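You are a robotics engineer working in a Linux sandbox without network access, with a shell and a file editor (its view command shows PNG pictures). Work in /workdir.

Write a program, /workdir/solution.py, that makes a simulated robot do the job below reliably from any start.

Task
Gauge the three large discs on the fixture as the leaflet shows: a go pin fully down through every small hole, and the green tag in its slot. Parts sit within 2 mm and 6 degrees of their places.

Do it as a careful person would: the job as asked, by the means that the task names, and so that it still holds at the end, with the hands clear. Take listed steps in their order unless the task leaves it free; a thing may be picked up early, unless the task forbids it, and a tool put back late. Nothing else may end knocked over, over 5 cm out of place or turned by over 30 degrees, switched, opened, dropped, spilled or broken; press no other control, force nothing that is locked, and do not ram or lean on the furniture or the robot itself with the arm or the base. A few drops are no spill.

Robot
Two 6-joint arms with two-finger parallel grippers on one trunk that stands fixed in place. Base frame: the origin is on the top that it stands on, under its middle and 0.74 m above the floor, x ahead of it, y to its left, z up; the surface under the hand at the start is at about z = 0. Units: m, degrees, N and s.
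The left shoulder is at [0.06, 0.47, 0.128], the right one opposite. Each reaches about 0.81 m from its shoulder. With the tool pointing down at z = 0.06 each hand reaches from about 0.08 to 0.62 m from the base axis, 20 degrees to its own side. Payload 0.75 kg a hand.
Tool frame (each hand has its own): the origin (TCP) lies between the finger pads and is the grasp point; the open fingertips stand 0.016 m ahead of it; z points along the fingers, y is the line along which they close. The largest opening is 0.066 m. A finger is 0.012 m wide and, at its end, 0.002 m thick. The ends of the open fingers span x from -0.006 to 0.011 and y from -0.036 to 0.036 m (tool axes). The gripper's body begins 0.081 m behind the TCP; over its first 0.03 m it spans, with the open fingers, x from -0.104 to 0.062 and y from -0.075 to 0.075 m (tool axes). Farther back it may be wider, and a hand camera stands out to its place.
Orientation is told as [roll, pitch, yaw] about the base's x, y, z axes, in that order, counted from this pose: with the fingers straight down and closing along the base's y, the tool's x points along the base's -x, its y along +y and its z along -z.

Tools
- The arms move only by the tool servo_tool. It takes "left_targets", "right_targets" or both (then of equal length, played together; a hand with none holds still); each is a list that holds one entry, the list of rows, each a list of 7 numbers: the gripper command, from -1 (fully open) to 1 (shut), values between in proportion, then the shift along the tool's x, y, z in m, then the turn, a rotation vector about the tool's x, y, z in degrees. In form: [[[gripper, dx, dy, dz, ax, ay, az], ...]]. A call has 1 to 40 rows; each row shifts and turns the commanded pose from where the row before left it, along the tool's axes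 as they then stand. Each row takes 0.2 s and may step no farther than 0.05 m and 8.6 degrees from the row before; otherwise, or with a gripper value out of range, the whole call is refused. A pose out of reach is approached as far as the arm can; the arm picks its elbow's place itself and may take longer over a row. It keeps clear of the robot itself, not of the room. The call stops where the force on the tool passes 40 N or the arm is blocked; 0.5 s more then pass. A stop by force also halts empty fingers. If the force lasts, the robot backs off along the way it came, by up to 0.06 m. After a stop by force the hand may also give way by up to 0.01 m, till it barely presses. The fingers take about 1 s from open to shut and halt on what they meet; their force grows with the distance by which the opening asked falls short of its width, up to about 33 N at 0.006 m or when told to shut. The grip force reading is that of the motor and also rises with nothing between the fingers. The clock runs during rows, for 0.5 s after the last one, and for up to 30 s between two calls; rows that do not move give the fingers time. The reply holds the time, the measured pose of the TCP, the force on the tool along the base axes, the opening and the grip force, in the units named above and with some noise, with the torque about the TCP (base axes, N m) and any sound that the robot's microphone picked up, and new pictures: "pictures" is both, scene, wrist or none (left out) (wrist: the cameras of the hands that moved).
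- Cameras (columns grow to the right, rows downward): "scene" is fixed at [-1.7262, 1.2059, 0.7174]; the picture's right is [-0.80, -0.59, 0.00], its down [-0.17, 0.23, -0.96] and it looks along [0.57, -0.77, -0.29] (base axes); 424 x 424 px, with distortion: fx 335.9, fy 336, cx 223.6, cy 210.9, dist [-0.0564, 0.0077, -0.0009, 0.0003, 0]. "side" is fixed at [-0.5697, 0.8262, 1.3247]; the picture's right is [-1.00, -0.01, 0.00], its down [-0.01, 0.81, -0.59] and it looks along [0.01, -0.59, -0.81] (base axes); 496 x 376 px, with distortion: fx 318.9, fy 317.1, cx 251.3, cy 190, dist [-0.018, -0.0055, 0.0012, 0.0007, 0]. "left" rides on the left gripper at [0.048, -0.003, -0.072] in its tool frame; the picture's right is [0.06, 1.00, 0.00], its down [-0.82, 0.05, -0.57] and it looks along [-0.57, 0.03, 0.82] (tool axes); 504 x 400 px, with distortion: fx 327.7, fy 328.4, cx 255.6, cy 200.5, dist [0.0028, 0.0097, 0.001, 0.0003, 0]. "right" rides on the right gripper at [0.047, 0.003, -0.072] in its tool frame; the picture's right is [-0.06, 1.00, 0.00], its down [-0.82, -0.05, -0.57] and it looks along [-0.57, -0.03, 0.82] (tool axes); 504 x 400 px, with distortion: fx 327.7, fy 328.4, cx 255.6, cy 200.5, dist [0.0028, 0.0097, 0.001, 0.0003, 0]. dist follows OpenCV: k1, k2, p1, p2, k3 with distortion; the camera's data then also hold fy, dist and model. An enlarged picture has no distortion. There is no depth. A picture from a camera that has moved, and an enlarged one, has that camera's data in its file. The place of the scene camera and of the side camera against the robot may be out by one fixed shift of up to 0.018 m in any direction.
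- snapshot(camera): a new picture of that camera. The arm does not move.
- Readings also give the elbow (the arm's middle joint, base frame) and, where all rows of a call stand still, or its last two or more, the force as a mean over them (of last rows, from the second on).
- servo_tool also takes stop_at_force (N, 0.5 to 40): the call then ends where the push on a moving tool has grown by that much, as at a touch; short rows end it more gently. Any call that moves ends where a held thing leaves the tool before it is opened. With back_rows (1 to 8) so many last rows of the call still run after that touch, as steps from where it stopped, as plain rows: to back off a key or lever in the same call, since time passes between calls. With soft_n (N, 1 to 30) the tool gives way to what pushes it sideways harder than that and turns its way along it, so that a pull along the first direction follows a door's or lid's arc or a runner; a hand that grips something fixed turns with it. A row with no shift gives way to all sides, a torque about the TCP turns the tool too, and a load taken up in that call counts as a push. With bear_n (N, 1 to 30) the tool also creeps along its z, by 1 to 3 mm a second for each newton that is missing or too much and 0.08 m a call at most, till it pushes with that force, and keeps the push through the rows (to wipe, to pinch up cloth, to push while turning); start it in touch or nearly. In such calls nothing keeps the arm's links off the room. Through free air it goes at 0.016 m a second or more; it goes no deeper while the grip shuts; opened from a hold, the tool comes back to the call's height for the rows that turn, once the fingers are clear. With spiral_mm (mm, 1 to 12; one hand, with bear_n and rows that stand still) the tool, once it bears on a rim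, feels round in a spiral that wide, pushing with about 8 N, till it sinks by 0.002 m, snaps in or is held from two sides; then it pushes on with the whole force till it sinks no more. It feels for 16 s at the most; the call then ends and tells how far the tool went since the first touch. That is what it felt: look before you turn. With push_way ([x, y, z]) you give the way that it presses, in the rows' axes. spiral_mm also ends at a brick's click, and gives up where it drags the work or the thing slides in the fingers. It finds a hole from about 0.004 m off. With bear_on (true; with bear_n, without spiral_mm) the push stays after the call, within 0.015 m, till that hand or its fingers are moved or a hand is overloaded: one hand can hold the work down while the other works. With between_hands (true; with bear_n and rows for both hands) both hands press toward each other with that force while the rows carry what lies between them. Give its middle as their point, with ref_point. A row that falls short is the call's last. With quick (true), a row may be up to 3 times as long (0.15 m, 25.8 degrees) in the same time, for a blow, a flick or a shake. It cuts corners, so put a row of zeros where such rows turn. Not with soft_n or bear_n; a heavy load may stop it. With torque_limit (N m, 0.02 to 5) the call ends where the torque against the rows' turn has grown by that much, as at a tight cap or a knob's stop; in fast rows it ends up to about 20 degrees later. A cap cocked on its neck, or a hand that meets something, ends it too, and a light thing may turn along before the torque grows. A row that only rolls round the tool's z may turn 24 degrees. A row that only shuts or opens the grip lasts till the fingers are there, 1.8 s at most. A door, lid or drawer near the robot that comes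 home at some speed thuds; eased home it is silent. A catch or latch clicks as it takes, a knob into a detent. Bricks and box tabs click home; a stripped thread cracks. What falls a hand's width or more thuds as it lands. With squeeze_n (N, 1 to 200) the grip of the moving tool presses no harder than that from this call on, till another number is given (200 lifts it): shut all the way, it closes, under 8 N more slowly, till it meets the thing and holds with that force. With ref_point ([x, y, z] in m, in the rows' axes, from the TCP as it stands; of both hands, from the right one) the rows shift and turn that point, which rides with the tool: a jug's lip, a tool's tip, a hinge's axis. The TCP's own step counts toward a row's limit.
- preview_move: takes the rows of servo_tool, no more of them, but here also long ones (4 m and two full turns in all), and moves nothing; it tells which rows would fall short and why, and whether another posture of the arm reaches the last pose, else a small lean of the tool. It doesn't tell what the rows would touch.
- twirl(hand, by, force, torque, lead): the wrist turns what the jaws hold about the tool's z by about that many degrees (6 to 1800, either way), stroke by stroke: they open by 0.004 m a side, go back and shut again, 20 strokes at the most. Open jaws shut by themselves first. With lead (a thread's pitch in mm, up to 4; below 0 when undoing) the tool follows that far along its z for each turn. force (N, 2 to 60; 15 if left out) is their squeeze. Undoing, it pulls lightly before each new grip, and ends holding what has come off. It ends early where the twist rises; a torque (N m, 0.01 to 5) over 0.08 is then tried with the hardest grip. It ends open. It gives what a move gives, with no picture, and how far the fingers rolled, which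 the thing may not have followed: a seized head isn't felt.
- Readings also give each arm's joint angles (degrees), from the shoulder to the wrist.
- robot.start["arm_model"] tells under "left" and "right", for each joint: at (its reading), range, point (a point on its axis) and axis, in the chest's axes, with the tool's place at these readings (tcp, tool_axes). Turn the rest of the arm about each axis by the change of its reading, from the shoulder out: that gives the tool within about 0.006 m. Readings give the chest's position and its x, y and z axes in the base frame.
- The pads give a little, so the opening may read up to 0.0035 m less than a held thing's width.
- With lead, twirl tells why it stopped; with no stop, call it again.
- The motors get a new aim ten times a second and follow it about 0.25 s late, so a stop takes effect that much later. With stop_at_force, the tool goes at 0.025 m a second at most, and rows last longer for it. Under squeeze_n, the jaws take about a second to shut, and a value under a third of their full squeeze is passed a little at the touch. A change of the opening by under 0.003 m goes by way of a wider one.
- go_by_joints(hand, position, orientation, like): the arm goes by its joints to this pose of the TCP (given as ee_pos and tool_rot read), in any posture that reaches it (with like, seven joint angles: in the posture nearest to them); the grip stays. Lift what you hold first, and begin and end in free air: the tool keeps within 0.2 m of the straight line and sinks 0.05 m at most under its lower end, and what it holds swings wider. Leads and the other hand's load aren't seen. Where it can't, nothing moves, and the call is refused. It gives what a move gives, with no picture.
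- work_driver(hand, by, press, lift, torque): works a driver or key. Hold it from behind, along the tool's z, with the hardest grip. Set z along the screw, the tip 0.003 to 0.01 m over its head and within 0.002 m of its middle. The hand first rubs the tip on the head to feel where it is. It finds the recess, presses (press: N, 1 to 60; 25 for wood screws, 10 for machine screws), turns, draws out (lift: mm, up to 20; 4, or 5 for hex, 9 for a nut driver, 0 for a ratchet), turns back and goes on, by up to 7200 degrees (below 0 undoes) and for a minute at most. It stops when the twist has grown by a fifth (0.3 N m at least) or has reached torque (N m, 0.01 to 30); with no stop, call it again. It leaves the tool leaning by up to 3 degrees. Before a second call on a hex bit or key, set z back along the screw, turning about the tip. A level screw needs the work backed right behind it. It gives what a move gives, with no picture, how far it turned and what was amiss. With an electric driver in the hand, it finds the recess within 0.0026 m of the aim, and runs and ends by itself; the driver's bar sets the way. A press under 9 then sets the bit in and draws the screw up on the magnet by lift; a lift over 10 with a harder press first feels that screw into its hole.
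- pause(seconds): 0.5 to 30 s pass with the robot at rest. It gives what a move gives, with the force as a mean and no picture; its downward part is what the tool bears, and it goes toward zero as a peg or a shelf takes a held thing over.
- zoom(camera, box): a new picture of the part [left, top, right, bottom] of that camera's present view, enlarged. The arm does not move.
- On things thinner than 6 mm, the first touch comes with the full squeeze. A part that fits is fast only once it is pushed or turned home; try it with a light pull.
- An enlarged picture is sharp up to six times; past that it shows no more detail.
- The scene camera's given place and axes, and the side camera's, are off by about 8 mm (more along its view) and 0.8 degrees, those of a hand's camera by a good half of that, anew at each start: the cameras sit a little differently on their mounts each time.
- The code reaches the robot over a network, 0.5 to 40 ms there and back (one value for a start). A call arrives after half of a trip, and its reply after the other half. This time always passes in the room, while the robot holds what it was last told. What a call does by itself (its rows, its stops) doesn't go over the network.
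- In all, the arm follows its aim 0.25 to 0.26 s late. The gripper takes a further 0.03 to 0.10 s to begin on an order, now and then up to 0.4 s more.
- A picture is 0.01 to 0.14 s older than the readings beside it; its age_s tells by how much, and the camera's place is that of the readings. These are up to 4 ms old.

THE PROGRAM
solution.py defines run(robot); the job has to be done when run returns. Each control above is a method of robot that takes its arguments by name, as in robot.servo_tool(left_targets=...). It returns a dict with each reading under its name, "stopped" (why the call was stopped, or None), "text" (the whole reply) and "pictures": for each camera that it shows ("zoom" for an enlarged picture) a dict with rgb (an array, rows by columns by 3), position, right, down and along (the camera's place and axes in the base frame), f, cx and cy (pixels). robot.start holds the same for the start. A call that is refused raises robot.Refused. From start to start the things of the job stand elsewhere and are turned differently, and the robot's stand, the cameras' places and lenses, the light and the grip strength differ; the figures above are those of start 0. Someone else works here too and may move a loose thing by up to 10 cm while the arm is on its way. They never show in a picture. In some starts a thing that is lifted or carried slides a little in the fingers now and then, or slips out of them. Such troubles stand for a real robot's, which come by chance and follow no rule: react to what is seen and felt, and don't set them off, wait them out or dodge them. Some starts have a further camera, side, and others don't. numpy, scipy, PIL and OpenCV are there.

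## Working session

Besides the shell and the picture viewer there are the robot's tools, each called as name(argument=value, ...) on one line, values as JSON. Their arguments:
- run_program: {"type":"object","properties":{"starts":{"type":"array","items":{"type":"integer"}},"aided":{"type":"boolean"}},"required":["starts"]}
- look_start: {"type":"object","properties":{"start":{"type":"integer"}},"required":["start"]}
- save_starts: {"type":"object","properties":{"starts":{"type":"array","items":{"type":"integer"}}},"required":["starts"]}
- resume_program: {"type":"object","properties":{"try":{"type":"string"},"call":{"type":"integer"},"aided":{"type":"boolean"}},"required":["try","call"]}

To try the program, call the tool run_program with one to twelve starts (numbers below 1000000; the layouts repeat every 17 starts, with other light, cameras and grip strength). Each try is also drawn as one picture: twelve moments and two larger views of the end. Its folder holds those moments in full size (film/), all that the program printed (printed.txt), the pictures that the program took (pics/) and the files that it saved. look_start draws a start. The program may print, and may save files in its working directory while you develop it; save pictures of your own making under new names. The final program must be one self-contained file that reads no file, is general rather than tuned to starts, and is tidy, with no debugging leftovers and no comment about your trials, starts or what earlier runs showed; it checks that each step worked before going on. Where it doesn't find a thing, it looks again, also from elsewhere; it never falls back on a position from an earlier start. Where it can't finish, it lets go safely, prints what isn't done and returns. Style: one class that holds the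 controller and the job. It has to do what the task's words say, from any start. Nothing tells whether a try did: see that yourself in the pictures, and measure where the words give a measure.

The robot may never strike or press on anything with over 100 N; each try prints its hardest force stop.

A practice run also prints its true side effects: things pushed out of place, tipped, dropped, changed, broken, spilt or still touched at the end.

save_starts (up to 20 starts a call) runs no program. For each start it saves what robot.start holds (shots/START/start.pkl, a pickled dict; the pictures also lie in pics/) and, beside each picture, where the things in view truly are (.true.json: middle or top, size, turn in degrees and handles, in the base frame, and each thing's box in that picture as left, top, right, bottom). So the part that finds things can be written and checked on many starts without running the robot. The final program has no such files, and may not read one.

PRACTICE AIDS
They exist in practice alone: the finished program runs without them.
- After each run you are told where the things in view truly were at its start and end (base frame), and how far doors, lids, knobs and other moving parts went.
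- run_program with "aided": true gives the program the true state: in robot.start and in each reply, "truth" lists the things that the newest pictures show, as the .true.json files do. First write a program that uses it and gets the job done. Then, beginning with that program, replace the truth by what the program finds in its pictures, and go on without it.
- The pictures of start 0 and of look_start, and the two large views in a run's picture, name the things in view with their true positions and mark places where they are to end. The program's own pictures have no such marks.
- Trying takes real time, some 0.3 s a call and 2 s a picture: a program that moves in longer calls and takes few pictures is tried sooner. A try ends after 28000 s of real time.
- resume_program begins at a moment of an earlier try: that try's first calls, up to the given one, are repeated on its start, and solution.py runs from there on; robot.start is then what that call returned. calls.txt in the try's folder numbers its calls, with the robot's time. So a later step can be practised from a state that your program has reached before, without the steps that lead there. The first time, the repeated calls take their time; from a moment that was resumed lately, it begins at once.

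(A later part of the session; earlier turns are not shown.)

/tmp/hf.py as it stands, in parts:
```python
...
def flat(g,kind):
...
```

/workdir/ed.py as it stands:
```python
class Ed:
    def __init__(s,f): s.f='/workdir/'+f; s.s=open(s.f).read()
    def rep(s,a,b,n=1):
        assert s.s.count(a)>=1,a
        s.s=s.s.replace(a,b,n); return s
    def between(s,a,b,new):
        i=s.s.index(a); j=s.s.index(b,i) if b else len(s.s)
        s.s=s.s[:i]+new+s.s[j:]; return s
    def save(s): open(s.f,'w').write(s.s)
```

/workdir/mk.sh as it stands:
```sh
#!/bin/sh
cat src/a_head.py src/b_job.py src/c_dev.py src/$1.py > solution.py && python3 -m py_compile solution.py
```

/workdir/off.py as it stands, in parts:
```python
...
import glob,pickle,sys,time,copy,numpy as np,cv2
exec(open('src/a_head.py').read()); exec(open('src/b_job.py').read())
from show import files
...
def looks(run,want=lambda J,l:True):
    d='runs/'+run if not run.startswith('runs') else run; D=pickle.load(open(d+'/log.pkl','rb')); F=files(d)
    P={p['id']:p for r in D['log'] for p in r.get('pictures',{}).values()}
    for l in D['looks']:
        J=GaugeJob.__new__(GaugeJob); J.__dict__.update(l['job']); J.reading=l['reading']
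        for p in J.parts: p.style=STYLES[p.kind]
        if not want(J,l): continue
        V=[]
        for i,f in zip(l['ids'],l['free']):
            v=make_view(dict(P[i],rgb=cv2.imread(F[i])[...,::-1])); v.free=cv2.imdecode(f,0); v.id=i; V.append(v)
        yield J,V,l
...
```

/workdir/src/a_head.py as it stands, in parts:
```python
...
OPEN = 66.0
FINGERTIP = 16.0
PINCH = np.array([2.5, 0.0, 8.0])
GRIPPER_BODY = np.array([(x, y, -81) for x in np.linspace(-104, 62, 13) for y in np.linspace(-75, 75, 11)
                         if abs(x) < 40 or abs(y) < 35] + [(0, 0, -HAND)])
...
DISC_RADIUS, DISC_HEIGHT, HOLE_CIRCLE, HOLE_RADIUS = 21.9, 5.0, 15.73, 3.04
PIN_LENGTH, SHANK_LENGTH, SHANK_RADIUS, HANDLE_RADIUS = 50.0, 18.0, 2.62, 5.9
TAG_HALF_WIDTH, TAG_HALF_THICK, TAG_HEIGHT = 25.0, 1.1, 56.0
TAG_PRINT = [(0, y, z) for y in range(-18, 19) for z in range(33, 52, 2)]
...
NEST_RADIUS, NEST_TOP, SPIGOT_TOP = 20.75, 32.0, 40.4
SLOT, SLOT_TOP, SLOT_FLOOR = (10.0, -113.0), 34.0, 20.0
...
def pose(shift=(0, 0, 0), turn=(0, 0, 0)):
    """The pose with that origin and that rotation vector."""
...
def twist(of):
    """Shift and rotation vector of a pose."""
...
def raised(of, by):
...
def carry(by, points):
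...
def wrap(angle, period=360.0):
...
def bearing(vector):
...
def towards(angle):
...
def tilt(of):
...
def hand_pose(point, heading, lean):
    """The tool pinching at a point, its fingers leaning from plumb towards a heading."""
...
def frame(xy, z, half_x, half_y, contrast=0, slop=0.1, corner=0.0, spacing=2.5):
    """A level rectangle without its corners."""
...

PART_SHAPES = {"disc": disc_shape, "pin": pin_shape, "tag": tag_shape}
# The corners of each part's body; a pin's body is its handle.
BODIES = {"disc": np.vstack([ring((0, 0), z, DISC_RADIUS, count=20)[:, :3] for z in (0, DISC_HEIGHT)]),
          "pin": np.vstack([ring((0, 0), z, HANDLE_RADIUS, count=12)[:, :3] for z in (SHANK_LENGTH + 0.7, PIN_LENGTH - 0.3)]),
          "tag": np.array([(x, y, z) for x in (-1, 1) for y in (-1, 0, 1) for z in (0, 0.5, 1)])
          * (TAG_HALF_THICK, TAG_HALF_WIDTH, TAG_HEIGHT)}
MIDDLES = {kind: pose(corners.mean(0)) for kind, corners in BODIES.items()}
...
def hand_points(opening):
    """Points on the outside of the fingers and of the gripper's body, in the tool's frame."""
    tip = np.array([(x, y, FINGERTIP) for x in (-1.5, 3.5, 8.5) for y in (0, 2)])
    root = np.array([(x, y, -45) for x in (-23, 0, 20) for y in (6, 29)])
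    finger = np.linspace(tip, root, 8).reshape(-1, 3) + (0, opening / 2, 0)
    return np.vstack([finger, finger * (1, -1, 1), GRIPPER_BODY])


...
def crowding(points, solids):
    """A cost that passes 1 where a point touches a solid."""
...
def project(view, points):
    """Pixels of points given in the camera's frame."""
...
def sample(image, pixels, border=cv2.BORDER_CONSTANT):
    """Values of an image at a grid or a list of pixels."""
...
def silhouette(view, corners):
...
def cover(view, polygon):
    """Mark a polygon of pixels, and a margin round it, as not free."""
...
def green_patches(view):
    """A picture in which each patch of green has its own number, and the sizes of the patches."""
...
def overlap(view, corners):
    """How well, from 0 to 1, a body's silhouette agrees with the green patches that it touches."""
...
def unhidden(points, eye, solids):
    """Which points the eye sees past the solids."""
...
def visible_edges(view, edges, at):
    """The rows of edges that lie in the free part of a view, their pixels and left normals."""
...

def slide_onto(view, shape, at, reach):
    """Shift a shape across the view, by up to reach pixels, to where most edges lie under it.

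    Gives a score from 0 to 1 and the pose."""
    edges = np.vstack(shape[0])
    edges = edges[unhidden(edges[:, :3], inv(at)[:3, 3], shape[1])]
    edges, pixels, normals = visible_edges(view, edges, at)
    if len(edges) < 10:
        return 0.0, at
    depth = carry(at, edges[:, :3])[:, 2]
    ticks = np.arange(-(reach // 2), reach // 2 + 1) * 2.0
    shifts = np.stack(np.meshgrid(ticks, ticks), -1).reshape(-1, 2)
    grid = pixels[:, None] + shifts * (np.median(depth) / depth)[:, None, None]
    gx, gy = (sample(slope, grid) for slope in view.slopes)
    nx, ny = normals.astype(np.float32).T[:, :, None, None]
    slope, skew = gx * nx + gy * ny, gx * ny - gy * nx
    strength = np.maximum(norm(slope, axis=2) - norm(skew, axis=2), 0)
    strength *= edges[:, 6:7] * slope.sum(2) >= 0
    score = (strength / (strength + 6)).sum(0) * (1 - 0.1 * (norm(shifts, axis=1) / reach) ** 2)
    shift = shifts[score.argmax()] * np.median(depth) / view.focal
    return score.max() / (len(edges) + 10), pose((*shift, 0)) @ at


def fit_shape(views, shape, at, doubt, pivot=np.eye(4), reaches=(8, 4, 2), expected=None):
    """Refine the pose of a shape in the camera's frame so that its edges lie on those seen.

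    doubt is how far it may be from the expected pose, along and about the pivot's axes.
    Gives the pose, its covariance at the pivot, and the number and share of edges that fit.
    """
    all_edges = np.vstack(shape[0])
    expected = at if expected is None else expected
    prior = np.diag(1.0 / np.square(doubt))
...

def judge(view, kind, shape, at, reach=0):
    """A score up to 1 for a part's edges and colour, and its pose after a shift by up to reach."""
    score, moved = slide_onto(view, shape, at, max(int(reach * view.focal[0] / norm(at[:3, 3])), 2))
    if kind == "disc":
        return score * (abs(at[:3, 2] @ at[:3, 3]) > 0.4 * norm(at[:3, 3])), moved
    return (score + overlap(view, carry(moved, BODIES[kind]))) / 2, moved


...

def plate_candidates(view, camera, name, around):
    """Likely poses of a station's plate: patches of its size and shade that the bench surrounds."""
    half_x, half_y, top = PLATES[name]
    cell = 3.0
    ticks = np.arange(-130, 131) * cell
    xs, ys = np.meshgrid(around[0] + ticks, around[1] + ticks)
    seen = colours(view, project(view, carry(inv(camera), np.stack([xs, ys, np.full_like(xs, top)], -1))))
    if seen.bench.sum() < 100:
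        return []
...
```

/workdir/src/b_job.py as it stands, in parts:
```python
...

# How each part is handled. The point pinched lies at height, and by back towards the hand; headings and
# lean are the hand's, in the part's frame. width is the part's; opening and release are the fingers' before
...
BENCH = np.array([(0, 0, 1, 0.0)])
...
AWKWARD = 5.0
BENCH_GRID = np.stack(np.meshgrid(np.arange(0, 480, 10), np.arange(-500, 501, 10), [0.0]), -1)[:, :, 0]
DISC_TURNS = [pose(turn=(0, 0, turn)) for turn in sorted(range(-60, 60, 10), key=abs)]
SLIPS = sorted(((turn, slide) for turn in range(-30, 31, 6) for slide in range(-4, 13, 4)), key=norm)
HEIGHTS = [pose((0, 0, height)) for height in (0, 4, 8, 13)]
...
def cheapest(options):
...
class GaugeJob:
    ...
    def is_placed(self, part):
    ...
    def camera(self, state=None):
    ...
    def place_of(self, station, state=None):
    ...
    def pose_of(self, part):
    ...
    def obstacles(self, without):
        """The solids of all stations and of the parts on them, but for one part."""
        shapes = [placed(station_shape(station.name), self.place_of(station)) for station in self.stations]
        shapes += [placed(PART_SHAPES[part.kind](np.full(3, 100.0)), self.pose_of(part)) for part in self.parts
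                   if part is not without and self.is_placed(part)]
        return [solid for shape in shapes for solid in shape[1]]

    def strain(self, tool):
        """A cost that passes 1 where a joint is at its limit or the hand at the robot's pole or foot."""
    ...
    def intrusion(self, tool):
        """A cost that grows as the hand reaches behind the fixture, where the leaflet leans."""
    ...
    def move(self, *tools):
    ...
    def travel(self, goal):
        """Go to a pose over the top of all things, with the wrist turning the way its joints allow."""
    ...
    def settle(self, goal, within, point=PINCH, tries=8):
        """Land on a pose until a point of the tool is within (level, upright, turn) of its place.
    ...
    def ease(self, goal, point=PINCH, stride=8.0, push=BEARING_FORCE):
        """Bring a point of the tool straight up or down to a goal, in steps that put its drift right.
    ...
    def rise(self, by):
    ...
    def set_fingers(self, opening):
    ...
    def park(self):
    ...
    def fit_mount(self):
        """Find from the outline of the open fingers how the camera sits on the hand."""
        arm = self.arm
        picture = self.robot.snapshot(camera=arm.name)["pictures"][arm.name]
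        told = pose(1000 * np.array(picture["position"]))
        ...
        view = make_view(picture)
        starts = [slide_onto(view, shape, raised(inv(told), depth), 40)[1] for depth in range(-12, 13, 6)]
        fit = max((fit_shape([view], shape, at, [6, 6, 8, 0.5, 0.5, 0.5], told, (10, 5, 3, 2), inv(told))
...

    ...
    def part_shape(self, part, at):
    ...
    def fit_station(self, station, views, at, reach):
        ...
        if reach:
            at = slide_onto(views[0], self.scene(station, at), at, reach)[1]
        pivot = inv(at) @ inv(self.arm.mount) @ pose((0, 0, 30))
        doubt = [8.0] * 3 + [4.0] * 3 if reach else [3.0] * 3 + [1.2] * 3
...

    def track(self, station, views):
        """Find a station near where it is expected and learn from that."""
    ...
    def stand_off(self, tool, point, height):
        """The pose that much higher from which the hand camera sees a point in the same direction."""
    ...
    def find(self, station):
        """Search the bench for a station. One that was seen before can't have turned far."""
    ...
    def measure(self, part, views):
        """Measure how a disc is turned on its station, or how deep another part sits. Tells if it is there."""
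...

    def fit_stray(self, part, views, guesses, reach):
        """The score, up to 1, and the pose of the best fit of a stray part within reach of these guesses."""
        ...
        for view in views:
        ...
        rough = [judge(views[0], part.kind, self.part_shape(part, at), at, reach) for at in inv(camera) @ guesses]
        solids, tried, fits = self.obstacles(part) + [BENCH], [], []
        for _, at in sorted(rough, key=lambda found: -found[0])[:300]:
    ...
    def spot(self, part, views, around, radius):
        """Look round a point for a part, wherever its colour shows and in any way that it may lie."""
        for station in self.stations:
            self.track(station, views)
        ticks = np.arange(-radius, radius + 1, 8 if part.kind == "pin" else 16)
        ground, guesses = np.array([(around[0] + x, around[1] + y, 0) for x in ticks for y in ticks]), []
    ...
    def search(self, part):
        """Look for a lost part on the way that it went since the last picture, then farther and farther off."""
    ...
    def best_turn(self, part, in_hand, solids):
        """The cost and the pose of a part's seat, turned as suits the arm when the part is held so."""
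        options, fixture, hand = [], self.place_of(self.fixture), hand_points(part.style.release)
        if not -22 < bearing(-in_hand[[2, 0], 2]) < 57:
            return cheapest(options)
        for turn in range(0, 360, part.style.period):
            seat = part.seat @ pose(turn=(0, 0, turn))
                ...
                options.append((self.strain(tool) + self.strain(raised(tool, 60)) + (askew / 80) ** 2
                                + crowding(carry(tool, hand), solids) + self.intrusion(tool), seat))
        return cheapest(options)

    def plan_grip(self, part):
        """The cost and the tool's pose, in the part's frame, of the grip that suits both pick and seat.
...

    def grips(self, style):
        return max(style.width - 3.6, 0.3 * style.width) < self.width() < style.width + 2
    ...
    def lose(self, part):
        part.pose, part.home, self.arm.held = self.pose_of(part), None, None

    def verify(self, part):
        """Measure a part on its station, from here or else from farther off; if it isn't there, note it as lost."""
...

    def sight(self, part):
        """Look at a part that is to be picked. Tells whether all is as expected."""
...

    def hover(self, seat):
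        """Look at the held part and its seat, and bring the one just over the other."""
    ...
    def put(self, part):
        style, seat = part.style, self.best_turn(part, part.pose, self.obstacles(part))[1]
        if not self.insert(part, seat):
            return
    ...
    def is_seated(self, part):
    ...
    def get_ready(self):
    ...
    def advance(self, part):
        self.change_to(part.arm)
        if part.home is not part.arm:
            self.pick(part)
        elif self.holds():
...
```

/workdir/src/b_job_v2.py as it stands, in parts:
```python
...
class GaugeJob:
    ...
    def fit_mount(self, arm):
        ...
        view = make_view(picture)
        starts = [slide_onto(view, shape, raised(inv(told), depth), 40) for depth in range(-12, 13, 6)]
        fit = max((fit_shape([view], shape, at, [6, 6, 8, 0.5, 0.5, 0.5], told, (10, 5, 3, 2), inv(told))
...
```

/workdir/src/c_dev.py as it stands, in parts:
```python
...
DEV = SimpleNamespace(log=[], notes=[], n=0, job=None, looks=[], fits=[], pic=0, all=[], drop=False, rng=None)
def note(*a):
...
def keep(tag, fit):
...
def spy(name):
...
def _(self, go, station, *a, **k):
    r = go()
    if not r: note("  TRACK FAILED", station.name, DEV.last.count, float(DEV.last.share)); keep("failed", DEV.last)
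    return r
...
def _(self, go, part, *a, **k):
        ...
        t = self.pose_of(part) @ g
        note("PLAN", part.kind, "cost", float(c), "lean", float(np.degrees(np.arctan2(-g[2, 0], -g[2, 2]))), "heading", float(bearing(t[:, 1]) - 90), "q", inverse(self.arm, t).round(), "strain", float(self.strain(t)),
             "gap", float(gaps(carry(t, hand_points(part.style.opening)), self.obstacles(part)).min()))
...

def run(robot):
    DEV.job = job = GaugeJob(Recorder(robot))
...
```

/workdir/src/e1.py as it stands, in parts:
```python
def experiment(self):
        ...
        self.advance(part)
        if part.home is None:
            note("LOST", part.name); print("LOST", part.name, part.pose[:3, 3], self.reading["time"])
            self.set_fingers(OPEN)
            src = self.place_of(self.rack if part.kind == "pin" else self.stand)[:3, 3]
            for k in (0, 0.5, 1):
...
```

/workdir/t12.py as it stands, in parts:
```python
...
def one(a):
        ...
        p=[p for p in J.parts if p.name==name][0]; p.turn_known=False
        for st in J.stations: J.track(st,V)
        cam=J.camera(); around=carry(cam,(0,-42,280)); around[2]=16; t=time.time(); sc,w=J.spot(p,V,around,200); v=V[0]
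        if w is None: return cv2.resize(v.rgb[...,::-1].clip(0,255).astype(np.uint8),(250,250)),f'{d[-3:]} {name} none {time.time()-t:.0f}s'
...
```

```bash
cd /workdir && python3 - <<'E'
from ed import Ed
e=Ed('src/b_job.py')
e.between('''# How each part is handled''','''BENCH =''','''# How each part is handled. The point pinched lies at height, by back towards the hand, and by under over the
# ground when the part lies flat. headings and lean are the hand's, in the part's frame. width is the part's;
# opening and release are the fingers' before the pick and after letting go, and clear is how far over the
# grip they are free of the part. After a turn by period it looks the same again. It sits depth deep in its
# seat, has that much play across the fingers, and stays put in them up to that push.
STYLES = {
    "disc": SimpleNamespace(
        height=5.5, back=0.0, under=5.5, headings=range(-180, 180, 10), lean=5, width=2 * DISC_RADIUS,
        opening=62.0, release=56.0, clear=18.0, period=120, depth=SPIGOT_TOP - NEST_TOP, play=2.0, push=12.0),
    "pin": SimpleNamespace(
        height=36.0, back=0.0, under=5.5, headings=range(-180, 180, 10), lean=25, width=2 * HANDLE_RADIUS,
        opening=26.0, release=20.0, clear=32.0, period=10, depth=SHANK_LENGTH, play=0.3, push=9.0),
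    "tag": SimpleNamespace(
        height=36.0, back=16.0, under=36.0, headings=(-90, 90), lean=20, width=2 * TAG_HALF_THICK,
        opening=24.0, release=10.0, clear=36.0, period=180, depth=SLOT_TOP - SLOT_FLOOR, play=0.03, push=9.0),
    "fallen tag": SimpleNamespace(
        height=36.0, back=0.0, under=1.5, headings=(0, 180), lean=25, width=2 * TAG_HALF_WIDTH,
        opening=OPEN, release=60.0, clear=30.0, period=180, depth=SLOT_TOP - SLOT_FLOOR, play=1.0, push=8.0),
}
''')
e.between('''    def plan_grip(''','''    def grips(''','''    def grip_choices(self, part):
        """Leans, and poses of the tool in the part's frame. A stray part may also be taken by the very fingertips."""
        style, source = part.style, self.pose_of(part)
        for lean in range(-180, 180, 5) if part.astray else range(-20, 50, 5):
            for heading in style.headings:
                grip = hand_pose((*(-style.back * towards(heading)), style.height), heading, lean)
                tool = source @ grip
                if tilt(tool) > 122:
                    yield lean, grip
                    too_deep = carry(tool, PINCH)[2] - carry(tool, FINGERTIPS)[:, 2].min() - style.under
                    if part.astray and too_deep > 0:
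                        yield lean, grip @ pose((0, 0, too_deep / tool[2, 2]))

    def plan_grip(self, part):
        """The cost and the grip that best suits both pick and seat, or else serves to lay the part down anew."""
        source, solids, options, placing = self.pose_of(part), self.obstacles(part), [], {}
        hand = hand_points(part.style.opening)
        for lean, grip in self.grip_choices(part):
            tool = source @ grip
            askew = wrap(bearing(tool[:, 1]) - 90 - bearing(tool[:3, 3] - self.arm.shoulder))
            if abs(askew) > 100 and not part.astray:
                continue
            alike = lean if part.kind == "pin" else len(options)
            if alike not in placing:
                cost = self.best_turn(part, inv(grip), solids)[0]
                placing[alike] = cost + ((lean - part.style.lean) / 30) ** 2 if cost < AWKWARD else AWKWARD + abs(lean) / 30
            shallow = norm(carry(grip, PINCH) - (0, 0, part.style.height)) - part.style.back
            options.append((2 * self.strain(tool) + crowding(carry(tool, hand), solids) + placing[alike]
                            + (askew / 130) ** 2 + part.astray * (self.intrusion(tool) + shallow / 10), grip))
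        return cheapest(options)

''')
e.rep('''        """The solids of all stations and of the parts on them, but for one part."""''','''        """The solids of the bench, the stations and the parts on them, but for one part."""''')
e.rep("return [solid for shape in shapes for solid in shape[1]]","return [BENCH] + [solid for shape in shapes for solid in shape[1]]")
e.rep("self.obstacles(part) + [BENCH]","self.obstacles(part)")
e.rep('''        part.pose, part.home, self.arm.held = self.pose_of(part), None, None
''','''        part.pose, part.home, part.arm, self.arm.held = self.pose_of(part), None, self.arm, None
''')
e.between('''    def sight(self, part):''','''    def hover(''','''    def follow(self, part):
        """Measure anew where a stray part lies. Tells whether it was seen."""
        views = self.views((self.pose_of(part) @ MIDDLES[part.kind])[:3, 3], 55)
        self.track(part.home, views)
        score, at = self.fit_stray(part, views, [self.pose_of(part)], 12)
        if score > 0.42:
            part.pose = inv(self.place_of(part.home)) @ at
        return score > 0.42

    def sight(self, part):
        """Look at a part that is to be picked. Tells whether all is as expected."""
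        if part.astray:
            return self.follow(part) or self.lose(part)
        views = self.views()
        if not self.track(part.home, views):
            self.find(part.home)
            return False
        if part.kind == "disc" and not part.turn_known:
            if not self.measure(part, views):
                self.verify(part)
            return False
        return True

    def pick(self, part):
        arm, style, grip = self.arm, part.style, self.plan_grip(part)[1]
        if grip is None:
            raise RuntimeError(f"{part.name} lies where it can't be gripped")

        def goal(height=0.0):
            return raised(self.pose_of(part) @ grip, height)

        arm.opening = OPEN
        if not (self.travel(self.stand_off(goal(30), self.pose_of(part)[:3, 3], 35)) and self.sight(part)):
            return
        arm.opening = style.opening
        if not (self.move(goal(65), goal(style.clear)) and self.settle(goal(style.clear), (2.5, 4, 1.5))
                and self.sight(part) and self.settle(goal(style.clear), (2.5, 4, 1.5))):
            return
        # Round a stray part the fingertips go on till they feel the ground.
        if self.ease(carry(goal(-2.0 * part.astray), PINCH)) < 3 + 4 * part.astray:
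            self.set_fingers(0)
            if self.grips(style):
                if part.astray:
                    self.follow(part)
                else:
                    self.track(part.home, self.views())
                # The pads centre the part and square it up; only its place between them is free.
                off = twist(pose(-PINCH) @ inv(self.tool()) @ goal() @ pose(PINCH))
                part.pose = arm.gripped = pose(PINCH + off[:3] * (1, 0, 1), (0, off[4], 0)) @ inv(grip @ pose(PINCH))
                part.home, part.astray, part.stalls, arm.held = arm, False, [], part
                self.rise(13)
                return
            self.set_fingers(style.opening)
        self.rise(style.clear)
        if part.astray:
            self.lose(part)
        else:
            self.verify(part)

    def lay_down(self, part):
        """Let go of the held part on a bare spot of the bench, turned so that a better grip is to be had."""
        solids, hand, options = self.obstacles(part), hand_points(part.style.release), []
        corners = carry(part.pose, np.vstack([BODIES[part.kind], (0, 0, 0)]))
        shoulder = self.arms[part.kind != "disc"].shoulder
        room = 10 * cv2.distanceTransform(np.pad(self.bare, 1), cv2.DIST_L2, 5)[1:-1, 1:-1]
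        unfit = (np.exp((55 - room) / 10) + ((norm(BENCH_GRID - shoulder, axis=2) - 340) / 120) ** 2
                 + np.exp((norm(BENCH_GRID - self.arm.shoulder, axis=2) - 600) / 25))
        for cost, spot in sorted(zip(unfit.ravel(), BENCH_GRID.reshape(-1, 3).tolist()))[:60:10]:
            axis = (0, 0, 1) if part.kind == "disc" else (*towards(bearing(spot - shoulder)), 0)
            for heading in range(0, 360, 15):
                for lean in range(-60, 70, 5):
                    tool = hand_pose(spot, heading, lean)
                    tool = raised(tool, -min(carry(tool, corners)[:, 2].min(), carry(tool, hand)[:, 2].min(),
                                             carry(tool, GRIPPER_BODY)[:, 2].min() - 8))
                    fall = carry(tool, corners)[:, 2].min()
                    options.append((cost + 2 * self.strain(tool) + self.intrusion(tool) + fall / 10 - 2 * (
                        tool @ part.pose)[:3, 2] @ axis + crowding(carry(tool, hand), solids[1:]), tool))
        tool = cheapest(options)[1]
        if self.travel(raised(tool, 20)) and self.settle(raised(tool, 20), (6, 5, 2)):
            self.ease(carry(tool, PINCH), stride=5.0, push=8.0)
            self.set_fingers(OPEN)
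            self.lose(part)
            self.arm.looked_from = part.pose[:3, 3]
            self.rise(30)

''')
e.rep('''        style, seat = part.style, self.best_turn(part, part.pose, self.obstacles(part))[1]
        if not self.insert''','''        style, (cost, seat) = part.style, self.best_turn(part, part.pose, self.obstacles(part))
        if cost > 1.5 * AWKWARD:
            return self.lay_down(part)
        if not self.insert''')
e.rep('''        if not -22 < bearing(-in_hand[[2, 0], 2]) < 57:
            return cheapest(options)
''','''        lean = bearing(-in_hand[[2, 0], 2])
        blind = max(-25 - lean, lean - 55, 0)
''')
e.rep("+ crowding(carry(tool, hand), solids) + self.intrusion(tool), seat))","+ crowding(carry(tool, hand), solids) + self.intrusion(tool) + blind, seat))")
e.rep('''        if part.home is not part.arm:
            self.pick(part)''','''        if part.home is None:
            self.search(part)
        elif part.home is not part.arm:
            self.pick(part)''')
e.save()
e=Ed('src/a_head.py')
e.rep("PINCH = np","FINGERTIPS = np.array([(x, 0, FINGERTIP) for x in (-1.5, 3.5, 8.5)])\nPINCH = np")
e.rep("tip = np.array([(x, y, FINGERTIP) for x in (-1.5, 3.5, 8.5) for y in (0, 2)])","tip = np.array([corner + (0, y, 0) for corner in FINGERTIPS for y in (0, 2)])")
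e.rep('''PART_SHAPES =''','''DISC_TURNS = [pose(turn=(0, 0, turn)) for turn in sorted(range(-60, 60, 10), key=abs)]
PART_SHAPES =''')
e.save()
Ed('src/b_job.py').between('DISC_TURNS =','SLIPS =','').save()
e=Ed('src/c_dev.py')
e.rep('''def run(robot):''','''@spy("fit_stray")
def _(self, go, part, views, guesses, *a, **k):
    score, at = r = go()
    if at is None: note("  stray none"); return r
    seen = inv(self.camera()) @ at; keep("part", SimpleNamespace(shape=PART_SHAPES[part.kind](inv(seen)[:3, 3]), pose=seen, views=views))
    M = MIDDLES[part.kind]
    note("  stray", len(guesses), float(score), (at @ M)[:3, 3].round(1), "tilt", round(tilt(at)), "way", round(bearing(at[:, 2])), *(["moved", twist(inv(guesses[0] @ M) @ at @ M).round(1)] if len(guesses) == 1 else []))
    return r


@spy("search")
def _(self, go, part, *a, **k):
    note("SEARCH", part.name); return go()


@spy("lay_down")
def _(self, go, part, *a, **k):
    note("LAY", part.name, "lean", float(bearing(-part.pose[[2, 0], 2]))); r = go(); note("LAY done", part.home is None, part.pose[:3, 3].round(), "tilt", round(tilt(part.pose)), "way", round(bearing(part.pose[:, 2]))); return r


def run(robot):''')
e.rep('''note("PLAN", part.kind,''','''note("PLAN", self.arm.name, part.kind,''')
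e.save()
open('src/e6.py','w').write('''

DROPS = ("disc 1", "pin 1", "pin 3", "disc 2", "pin 5", "disc 3", "pin 8", "pin 9", "tag 1")


def experiment(self):
    self.get_ready(); dropped = set(); skip = set()
    while True:
        part = next((p for p in self.parts if not self.is_seated(p) and p.name not in skip), None)
        if part is None: break
        part.tries += 1
        if part.home is part.arm and part.name in DROPS and part.name not in dropped:
            dropped.add(part.name); DEV.drop = True
        try:
            if part.tries > 18: raise RuntimeError("too many tries " + part.name)
            self.advance(part)
        except RuntimeError as e:
            note("GIVE UP", e); print(e); break
    self.park()
    print("tries", [p.tries for p in self.parts], "not done", [p.name for p in self.parts if not self.is_seated(p)])
''')
e=Ed('off.py'); e.rep("        if not want","        J.__dict__.setdefault('bare',np.ones(BENCH_GRID.shape[:2],np.uint8))\n        if not want").rep("v.free=cv2.imdecode(f,0);","v.free=cv2.imdecode(f,0); v.slopes=[s*v.free[...,None] for s in v.slopes];").rep("p.style=STYLES[p.kind]","p.style=STYLES['fallen tag' if p.style.width==50 else p.kind]").save()
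Ed('t12.py').rep("        for st in J.stations: J.track(st,V)\n","").rep("around,200","around,192").save()
E
OMP_NUM_THREADS=1 python3 t12.py "disc 1" "disc 3" "tag 1" "pin 1" "pin 2" "pin 4" | paste - - 
```

```text
100 disc 1 0.71 [217. 350.  24.] tilt 1 9s	101 disc 1 0.74 [ 70. 144.  15.] tilt 6 12s
102 disc 1 0.84 [206. 143.   2.] tilt 1 11s	103 disc 1 0.67 [296. 314.  27.] tilt 47 10s
104 disc 1 0.73 [317. 312.  17.] tilt 20 11s	105 disc 1 0.67 [228. 227.  10.] tilt 2 16s
100 disc 3 0.82 [186. 156.   5.] tilt 9 13s	101 disc 3 0.78 [ 53. 154.  12.] tilt 32 15s
102 disc 3 0.82 [206. 143.   3.] tilt 1 12s	103 disc 3 0.76 [228. 306.  24.] tilt 25 14s
104 disc 3 0.79 [274. 206.   8.] tilt 17 13s	105 disc 3 0.72 [187. 276.  10.] tilt 1 14s
100 tag 1 0.74 [260. 307.   8.] tilt 103 8s	101 tag 1 0.69 [ 84. 267.  21.] tilt 109 7s
102 tag 1 0.77 [160. 156.   7.] tilt 103 7s	103 tag 1 0.67 [311. 221.  36.] tilt 1 3s
104 tag 1 0.75 [363. 260.  15.] tilt 115 7s	105 tag 1 0.71 [286. 248.  15.] tilt 116 5s
100 pin 1 0.71 [ 145. -325.   13.] tilt 54 16s	101 pin 1 0.66 [  95. -288.   18.] tilt 86 12s
102 pin 1 0.53 [199. -63.  21.] tilt 78 24s	103 pin 1 0.66 [ 374. -145.    7.] tilt 24 13s
104 pin 1 0.64 [ 154. -334.   10.] tilt 21 12s	105 pin 1 0.27 [ 386. -365.    8.] tilt 34 16s
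100 pin 2 0.65 [ 144. -325.   15.] tilt 79 16s	101 pin 2 0.63 [  93. -286.   35.] tilt 61 14s
102 pin 2 0.59 [ 205. -100.   59.] tilt 50 17s	103 pin 2 0.71 [ 296. -289.   24.] tilt 84 18s
104 pin 2 0.66 [ 156. -334.   20.] tilt 60 12s	105 pin 2 0.62 [338.   2.  17.] tilt 18 15s
100 pin 4 0.73 [ 164. -109.    1.] tilt 88 13s	101 pin 4 0.73 [  88. -284.   21.] tilt 123 9s
102 pin 4 0.69 [ 181. -344.   23.] tilt 89 11s	103 pin 4 0.73 [ 297. -289.   22.] tilt 91 17s
104 pin 4 0.69 [ 156. -333.   17.] tilt 132 14s	105 pin 4 0.74 [ 311. -222.    3.] tilt 91 11s
```

View /workdir/my/a.png

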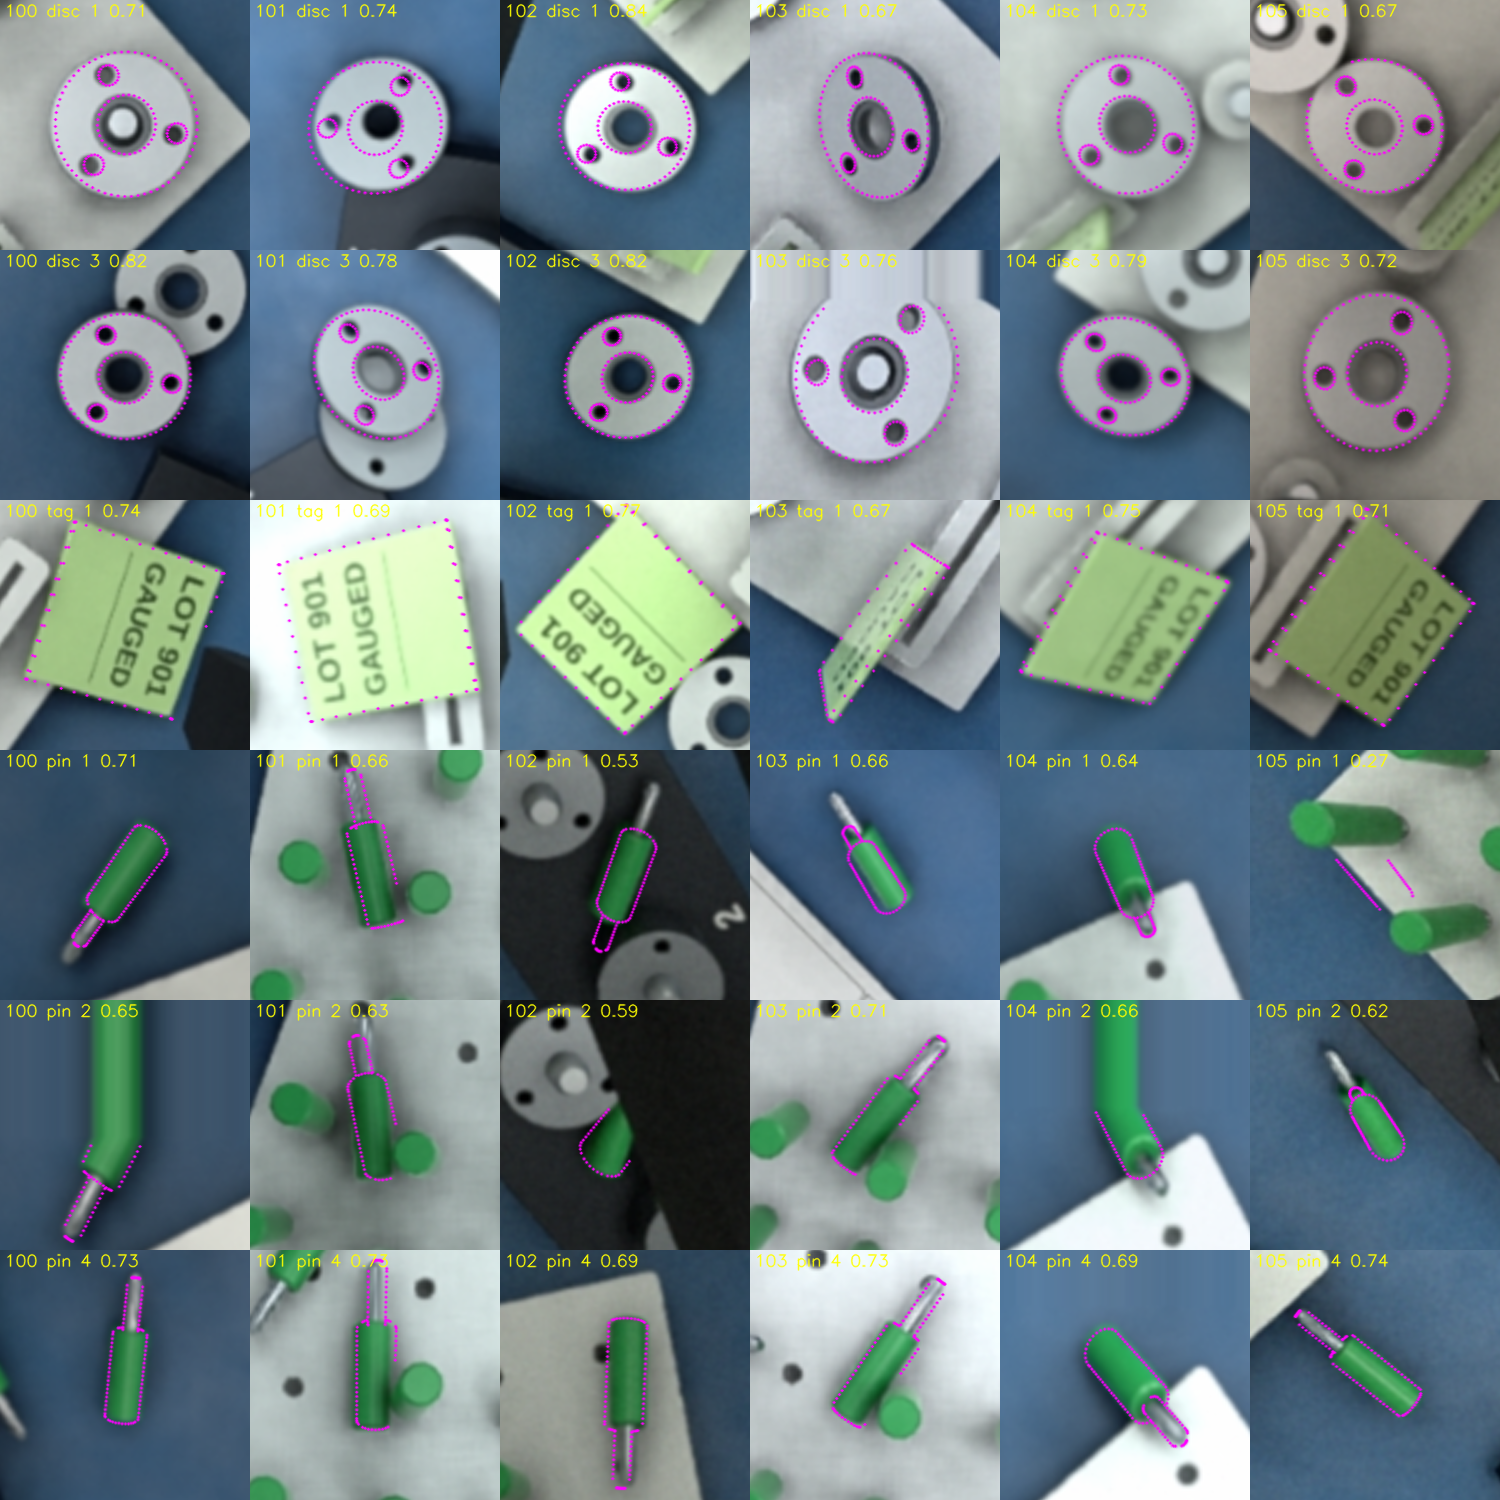

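```bash
cd /workdir && python3 - <<'E'
from ed import Ed
e=Ed('src/a_head.py')
e.between('''def slide_onto(''','''def fit_shape(''','''def outline(view, shape, at):
    edges = np.vstack(shape[0])
    return visible_edges(view, edges[unhidden(edges[:, :3], inv(at)[:3, 3], shape[1])], at)


def evidence(view, edges, grid, normals):
    """From 0 to 1, how clearly each row of edges shows at each pixel in its row of the grid."""
    gx, gy = (sample(slope, grid) for slope in view.slopes)
    nx, ny = normals.astype(np.float32).T[:, :, None, None]
    slope, skew = gx * nx + gy * ny, gx * ny - gy * nx
    strength = np.maximum(norm(slope, axis=2) - norm(skew, axis=2), 0)
    strength *= edges[:, 6:7] * slope.sum(2) >= 0
    return strength / (strength + 6)


def slide_onto(view, shape, at, reach):
    """Shift a shape across the view, by up to reach pixels, to where most edges lie under it."""
    edges, pixels, normals = outline(view, shape, at)
    if len(edges) < 10:
        return at
    depth = carry(at, edges[:, :3])[:, 2]
    ticks = np.arange(-(reach // 2), reach // 2 + 1) * 2.0
    shifts = np.stack(np.meshgrid(ticks, ticks), -1).reshape(-1, 2)
    grid = pixels[:, None] + shifts * (np.median(depth) / depth)[:, None, None]
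    score = evidence(view, edges, grid, normals).sum(0) * (1 - 0.1 * (norm(shifts, axis=1) / reach) ** 2)
    return pose((*(shifts[score.argmax()] * np.median(depth) / view.focal), 0)) @ at


def clearness(view, shape, at, length):
    """From 0 to about 1, how clearly and how much of an outline of about that length shows."""
    edges, pixels, normals = outline(view, shape, at)
    if len(edges) == 0:
        return 0.0
    spaced = np.unique(pixels * at[2, 3] / view.focal // 2, axis=0, return_index=True)[1]
    return 2 * evidence(view, edges, pixels[:, None], normals)[spaced].sum() / (len(spaced) + length / 2)


''')
e.between('''def judge(''','''def plate_candidates''','''def judge(view, kind, shape, at):
    """A score up to about 1 for how well a part's outline and colour show at a pose."""
    if kind == "disc":
        return clearness(view, shape, at, 260) * (abs(at[:3, 2] @ at[:3, 3]) > 0.4 * norm(at[:3, 3]))
    return 0.65 * clearness(view, shape, at, 130) + 0.35 * overlap(view, carry(at, BODIES[kind]))


def fit_loose(views, kind, shape, at):
    """Fit a part that may lie any way up, from a rough pose. Gives its score and its pose."""
    view, middle, doubt = views[-1], MIDDLES[kind], [12, 12, 12, 10, 10, 0.1 if kind == "pin" else 10]
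    at = fit_shape(views[:1], shape, at, doubt, middle, (5, 3)).pose
    shape = PART_SHAPES[kind](inv(at)[:3, 3])
    if kind == "disc":
        at = max(at @ DISC_TURNS, key=lambda turned: judge(views[0], kind, shape, turned))
    at = fit_shape(views, shape, at, doubt, middle, (5, 4, 3, 2)).pose
    flipped = at @ middle @ pose(turn=(180, 0, 0)) @ inv(middle)
    if kind == "tag":
        at = max(at, flipped, key=lambda way: sample(view.rgb, project(view, carry(way, TAG_PRINT))).std(0).sum())
    elif kind == "disc" and inv(at)[2, 3] > 0 and clearness(view, (shape[0][1:2], []), at, 60) < 0.2:
        at = flipped
    return judge(view, kind, PART_SHAPES[kind](inv(at)[:3, 3]), at), at


''')
e.save()
e=Ed('src/b_job.py')
e.rep("depth), 40)[1] for","depth), 40) for").rep("at, reach)[1]\n","at, reach)\n")
e.between('''    def fit_stray(''','''        solids, tried, fits =''','''    def blank_others(self, part, views):
        """Get the bearings in these views, and mask the known parts that could be taken for this one."""
        for station in self.stations:
            self.track(station, views)
        for view in views:
            for other in self.parts:
                if other is not part and self.is_placed(other) and (other.kind != "disc" or part.kind == "disc"):
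                    cover(view, silhouette(view, carry(inv(self.camera()) @ self.pose_of(other), BODIES[other.kind])))
            view.patches = green_patches(view)

    def fit_stray(self, part, views, guesses, reach):
        """The score and the pose of the best fit of a stray part within reach of these guesses."""
        camera, body, middle, rough = self.camera(), BODIES[part.kind], MIDDLES[part.kind], []
        for at in inv(camera) @ guesses:
            shape = self.part_shape(part, at)
            at = slide_onto(views[0], shape, at, int(reach * views[0].focal[0] / norm(at[:3, 3])))
            rough.append((judge(views[0], part.kind, shape, at), at))
''')
e.rep('''        for station in self.stations:
            self.track(station, views)
        ticks =''','''        self.blank_others(part, views)
        ticks =''')
e.rep('''        self.track(part.home, views)
        score, at = self.fit_stray''','''        self.blank_others(part, views)
        score, at = self.fit_stray''')
e.save()
Ed('src/c_dev.py').rep('''if not r: note("  TRACK FAILED"''','''if not r and sys._getframe(2).f_code.co_name != "blank_others": note("  TRACK FAILED"''').save()
E
OMP_NUM_THREADS=1 python3 t12.py "disc 1" "tag 1" "pin 1" "pin 2" "pin 4" | paste - - ; ./mk.sh e1 && OMP_NUM_THREADS=1 timeout 500 python3 fake.py | cut -c1-200 | tail -7
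```

```text
100 disc 1 0.75 [217. 350.  23.] tilt 2 8s	101 disc 1 0.81 [ 70. 144.  15.] tilt 37 12s
102 disc 1 0.88 [206. 143.   3.] tilt 0 10s	103 disc 1 0.65 [295. 314.  28.] tilt 47 10s
104 disc 1 0.75 [317. 312.  17.] tilt 20 12s	105 disc 1 0.68 [228. 227.  10.] tilt 5 16s
100 tag 1 0.73 [260. 307.   8.] tilt 103 9s	101 tag 1 0.67 [ 86. 268.  18.] tilt 120 9s
102 tag 1 0.74 [160. 156.   6.] tilt 102 8s	103 tag 1 0.64 [310. 220.  35.] tilt 0 4s
104 tag 1 0.73 [363. 261.  16.] tilt 116 8s	105 tag 1 0.69 [286. 248.  15.] tilt 116 8s
100 pin 1 0.71 [ 145. -327.    6.] tilt 88 6s	101 pin 1 0.63 [  95. -288.   23.] tilt 65 4s
102 pin 1 0.65 [199. -63.  20.] tilt 91 7s	103 pin 1 0.61 [ 378. -143.   -3.] tilt 90 5s
104 pin 1 0.61 [ 154. -335.    7.] tilt 22 4s	105 pin 1 none 1s
100 pin 2 0.61 [ 144. -326.   11.] tilt 89 7s	101 pin 2 0.57 [  93. -286.   36.] tilt 62 5s
102 pin 2 0.44 [ 205. -100.   59.] tilt 50 4s	103 pin 2 0.73 [ 376. -145.    3.] tilt 94 7s
104 pin 2 0.55 [ 154. -334.    9.] tilt 132 7s	105 pin 2 0.57 [339.   4.  14.] tilt 18 3s
100 pin 4 0.71 [ 164. -109.    3.] tilt 75 12s	101 pin 4 0.70 [  94. -330.   20.] tilt 92 8s
102 pin 4 0.68 [ 181. -344.   27.] tilt 80 9s	103 pin 4 0.70 [ 297. -289.   22.] tilt 91 12s
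104 pin 4 0.63 [ 156. -332.   15.] tilt 43 9s	105 pin 4 0.76 [ 312. -222.    3.] tilt 90 5s
[361 p104] PLAN left tag cost 0.49 lean 15.0 heading -67.0 q [ 80. -32. 155.  -5.  42.  16.] strain 0.15 gap 17.72
fixture [ 169.68 -247.09  261.74] 10.003517129579564 [ 64.84 -14.26  99.48  -1.33 104.69  -7.68]
rack [  -4.12 -298.84  300.97] 19.997579330819775 [ 88.75 -35.69 109.78  20.38 102.69 101.71]
fixture [-29.53 213.01 299.16] 14.995482986944921 [ 98.29 -15.59  94.23  15.3  102.01  89.11]
stand [-54.14 426.69 343.4 ] 25.001772257351945 [133.17 -53.02 108.88  16.04 103.79 147.24]
tries [3, 2, 2, 2, 3, 2, 2, 2, 3, 2, 2, 2, 2] not done []
calls 390 pictures 112 time 0.0
```

```bash
cd /workdir && ./mk.sh e6
```

```text
(no output)
```

run_program(starts=[106,107,108,109], aided=true)

```text
start 106: the program ran to its end; ended at 1324 s after 820 calls; force stops 0; side effects: hg tag is still touched; picture: runs/020_start106/film.png
truly, at the start (base frame, m): gauged tag middle [0.251, 0.26, 0.041], turned -94.0 degrees; large flange disc middle [0.181, 0.344, 0.027], turned -42.0 degrees; large flange disc middle [0.176, 0.264, 0.027], turned 21.0 degrees; large flange disc middle [0.256, 0.338, 0.027], turned -86.0 degrees; leaflet middle [0.495, 0.11, 0.133], turned -97.0 degrees; gauge fixture middle [0.308, 0.04, 0.02], turned -90.0 degrees; pin rack middle [0.183, -0.244, 0.009], turned -125.0 degrees; disc stand middle [0.213, 0.301, 0.016], turned -94.0 degrees
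truly, at the end (base frame, m): gauged tag middle [0.219, -0.412, 0.184], turned -173.0 degrees; large flange disc middle [0.308, 0.07, 0.035], turned -120.0 degrees; go pin middle [0.3, 0.057, 0.044], turned -101.0 degrees; go pin middle [0.324, -0.01, 0.044], turned -135.0 degrees; large flange disc middle [0.308, -0.01, 0.035], turned 0.0 degrees; go pin middle [0.324, 0.07, 0.044], turned 56.0 degrees; large flange disc middle [0.308, 0.15, 0.035], turned -120.0 degrees; go pin middle [0.3, 0.004, 0.044], turned -61.0 degrees; go pin middle [0.3, 0.084, 0.044], turned -131.0 degrees; disc stand middle [0.212, 0.304, 0.016], turned -93.0 degrees; pin rack middle [0.186, -0.242, 0.009], turned -123.0 degrees; gearbox cover middle [0.283, 0.685, 0.008], turned -86.0 degrees; thumb nut middle [0.378, 0.655, 0.008], turned -90.0 degrees; gauge fixture middle [0.308, 0.04, 0.02], turned -90.0 degrees; leaflet middle [0.495, 0.11, 0.133], turned -97.0 degrees
too many tries tag 1
tries [6, 5, 2, 5, 6, 2, 5, 2, 6, 2, 9, 5, 19] not done ['tag 1']
calls 820 pictures 221 time 1323.8

start 107: the program ran to its end; ended at 1426 s after 818 calls; force stops 0; side effects: none; picture: runs/020_start107/film.png
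truly, at the start (base frame, m): gauged tag middle [0.293, 0.259, 0.041], turned -83.0 degrees; large flange disc middle [0.21, 0.328, 0.027], turned -31.0 degrees; go pin middle [0.303, -0.257, 0.03], turned -99.0 degrees; go pin middle [0.297, -0.292, 0.03], turned -99.0 degrees; go pin middle [0.291, -0.328, 0.03], turned -99.0 degrees; large flange disc middle [0.219, 0.248, 0.027], turned 32.0 degrees; go pin middle [0.338, -0.263, 0.03], turned -99.0 degrees; go pin middle [0.333, -0.298, 0.03], turned -99.0 degrees; go pin middle [0.327, -0.334, 0.03], turned -99.0 degrees; large flange disc middle [0.284, 0.337, 0.027], turned -75.0 degrees; go pin middle [0.374, -0.268, 0.03], turned -99.0 degrees; go pin middle [0.368, -0.304, 0.03], turned -99.0 degrees; go pin middle [0.362, -0.339, 0.03], turned -99.0 degrees; gauge fixture middle [0.308, -0.01, 0.02], turned -90.0 degrees; leaflet middle [0.566, 0.0, 0.133], turned -99.0 degrees; disc stand middle [0.249, 0.292, 0.016], turned -83.0 degrees
truly, at the end (base frame, m): gauged tag middle [0.292, 0.259, 0.041], turned -83.0 degrees; large flange disc middle [0.308, 0.02, 0.035], turned -120.0 degrees; go pin middle [0.3, -0.046, 0.044], turned 44.0 degrees; go pin middle [0.314, -0.223, 0.006], turned 80.0 degrees; large flange disc middle [0.308, -0.06, 0.035], turned 0.0 degrees; go pin middle [0.324, -0.06, 0.044], turned -158.0 degrees; large flange disc middle [0.308, 0.1, 0.035], turned 0.0 degrees; disc stand middle [0.249, 0.292, 0.016], turned -83.0 degrees; pin rack middle [0.334, -0.298, 0.009], turned -100.0 degrees; gearbox cover middle [0.283, 0.635, 0.008], turned -86.0 degrees; thumb nut middle [0.378, 0.605, 0.008], turned -90.0 degrees; thumb nut middle [0.378, 0.67, 0.008], turned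 -90.0 degrees; ring gear middle [0.278, 0.78, 0.009], turned -84.0 degrees
too many tries pin 9
tries [6, 6, 2, 5, 6, 2, 5, 2, 6, 6, 5, 19, 0] not done ['pin 9', 'tag 1']
calls 818 pictures 241 time 1425.9

start 108: the program ran to its end; ended at 271 s after 126 calls; force stops 0; side effects: none; picture: runs/020_start108/film.png
truly, at the start (base frame, m): gauged tag middle [0.106, 0.255, 0.041], turned -72.0 degrees; large flange disc middle [0.011, 0.306, 0.027], turned -20.0 degrees; pin rack middle [0.12, -0.28, 0.009], turned -101.0 degrees; gearbox cover middle [0.133, 0.635, 0.008], turned -86.0 degrees; ring gear middle [0.228, 0.78, 0.009], turned -98.0 degrees; leaflet middle [0.347, 0.072, 0.133], turned -92.0 degrees; gauge fixture middle [0.158, -0.01, 0.02], turned -90.0 degrees; disc stand middle [0.057, 0.279, 0.016], turned -72.0 degrees
truly, at the end (base frame, m): gauged tag middle [0.106, 0.255, 0.041], turned -72.0 degrees; large flange disc middle [0.011, 0.307, 0.027], turned -20.0 degrees; large flange disc middle [0.035, 0.23, 0.027], turned 43.0 degrees; go pin middle [0.011, -0.068, 0.006], turned 14.0 degrees; large flange disc middle [0.158, 0.1, 0.035], turned 120.0 degrees; gauge fixture middle [0.158, -0.01, 0.02], turned -90.0 degrees; pin rack middle [0.12, -0.28, 0.009], turned -101.0 degrees; disc stand middle [0.057, 0.279, 0.016], turned -72.0 degrees; gearbox cover middle [0.133, 0.635, 0.008], turned -86.0 degrees; leaflet middle [0.347, 0.072, 0.133], turned -92.0 degrees; ring gear middle [0.228, 0.78, 0.009], turned -98.0 degrees; ring gear middle [0.128, 0.78, 0.009], turned -84.0 degrees
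too many tries pin 1
tries [6, 19, 0, 0, 0, 0, 0, 0, 0, 0, 0, 0, 0] not done ['pin 1', 'pin 2', 'pin 3', 'disc 2', 'pin 4', 'pin 5', 'pin 6', 'disc 3', 'pin 7', 'pin 8', 'pin 9', 'tag 1']
calls 126 pictures 40 time 270.6

start 109: the program ran to its end; ended at 1277 s after 748 calls; force stops 1, the hardest at 47 N; side effects: none; picture: runs/020_start109/film.png
truly, at the start (base frame, m): gauged tag middle [0.328, 0.313, 0.041], turned -114.0 degrees; large flange disc middle [0.291, 0.415, 0.027], turned -62.0 degrees; large flange disc middle [0.259, 0.342, 0.027], turned 1.0 degrees; large flange disc middle [0.36, 0.384, 0.027], turned -106.0 degrees; go pin middle [0.305, -0.202, 0.03], turned -103.0 degrees; go pin middle [0.297, -0.237, 0.03], turned -103.0 degrees; go pin middle [0.289, -0.272, 0.03], turned -103.0 degrees; gauge fixture middle [0.258, 0.04, 0.02], turned -90.0 degrees; leaflet middle [0.531, 0.092, 0.133], turned -94.0 degrees; pin rack middle [0.262, -0.229, 0.009], turned -103.0 degrees; disc stand middle [0.307, 0.364, 0.016], turned -114.0 degrees
truly, at the end (base frame, m): gauged tag middle [0.328, 0.312, 0.041], turned -115.0 degrees; large flange disc middle [0.258, 0.07, 0.035], turned -120.0 degrees; go pin middle [0.25, 0.004, 0.044], turned -30.0 degrees; go pin middle [0.067, -0.161, 0.006], turned -157.0 degrees; large flange disc middle [0.258, -0.01, 0.035], turned 0.0 degrees; go pin middle [0.274, -0.01, 0.044], turned -46.0 degrees; large flange disc middle [0.258, 0.15, 0.035], turned 120.0 degrees; disc stand middle [0.307, 0.364, 0.016], turned -114.0 degrees; pin rack middle [0.263, -0.227, 0.009], turned -104.0 degrees; gauge fixture middle [0.258, 0.04, 0.02], turned -90.0 degrees; thumb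 nut middle [0.328, 0.655, 0.008], turned -90.0 degrees; gearbox cover middle [0.233, 0.685, 0.008], turned -86.0 degrees; thumb nut middle [0.328, 0.72, 0.008], turned -90.0 degrees
too many tries pin 9
tries [6, 5, 2, 14, 6, 2, 5, 2, 6, 2, 5, 19, 0] not done ['pin 9', 'tag 1']
calls 748 pictures 208 time 1277.1
```

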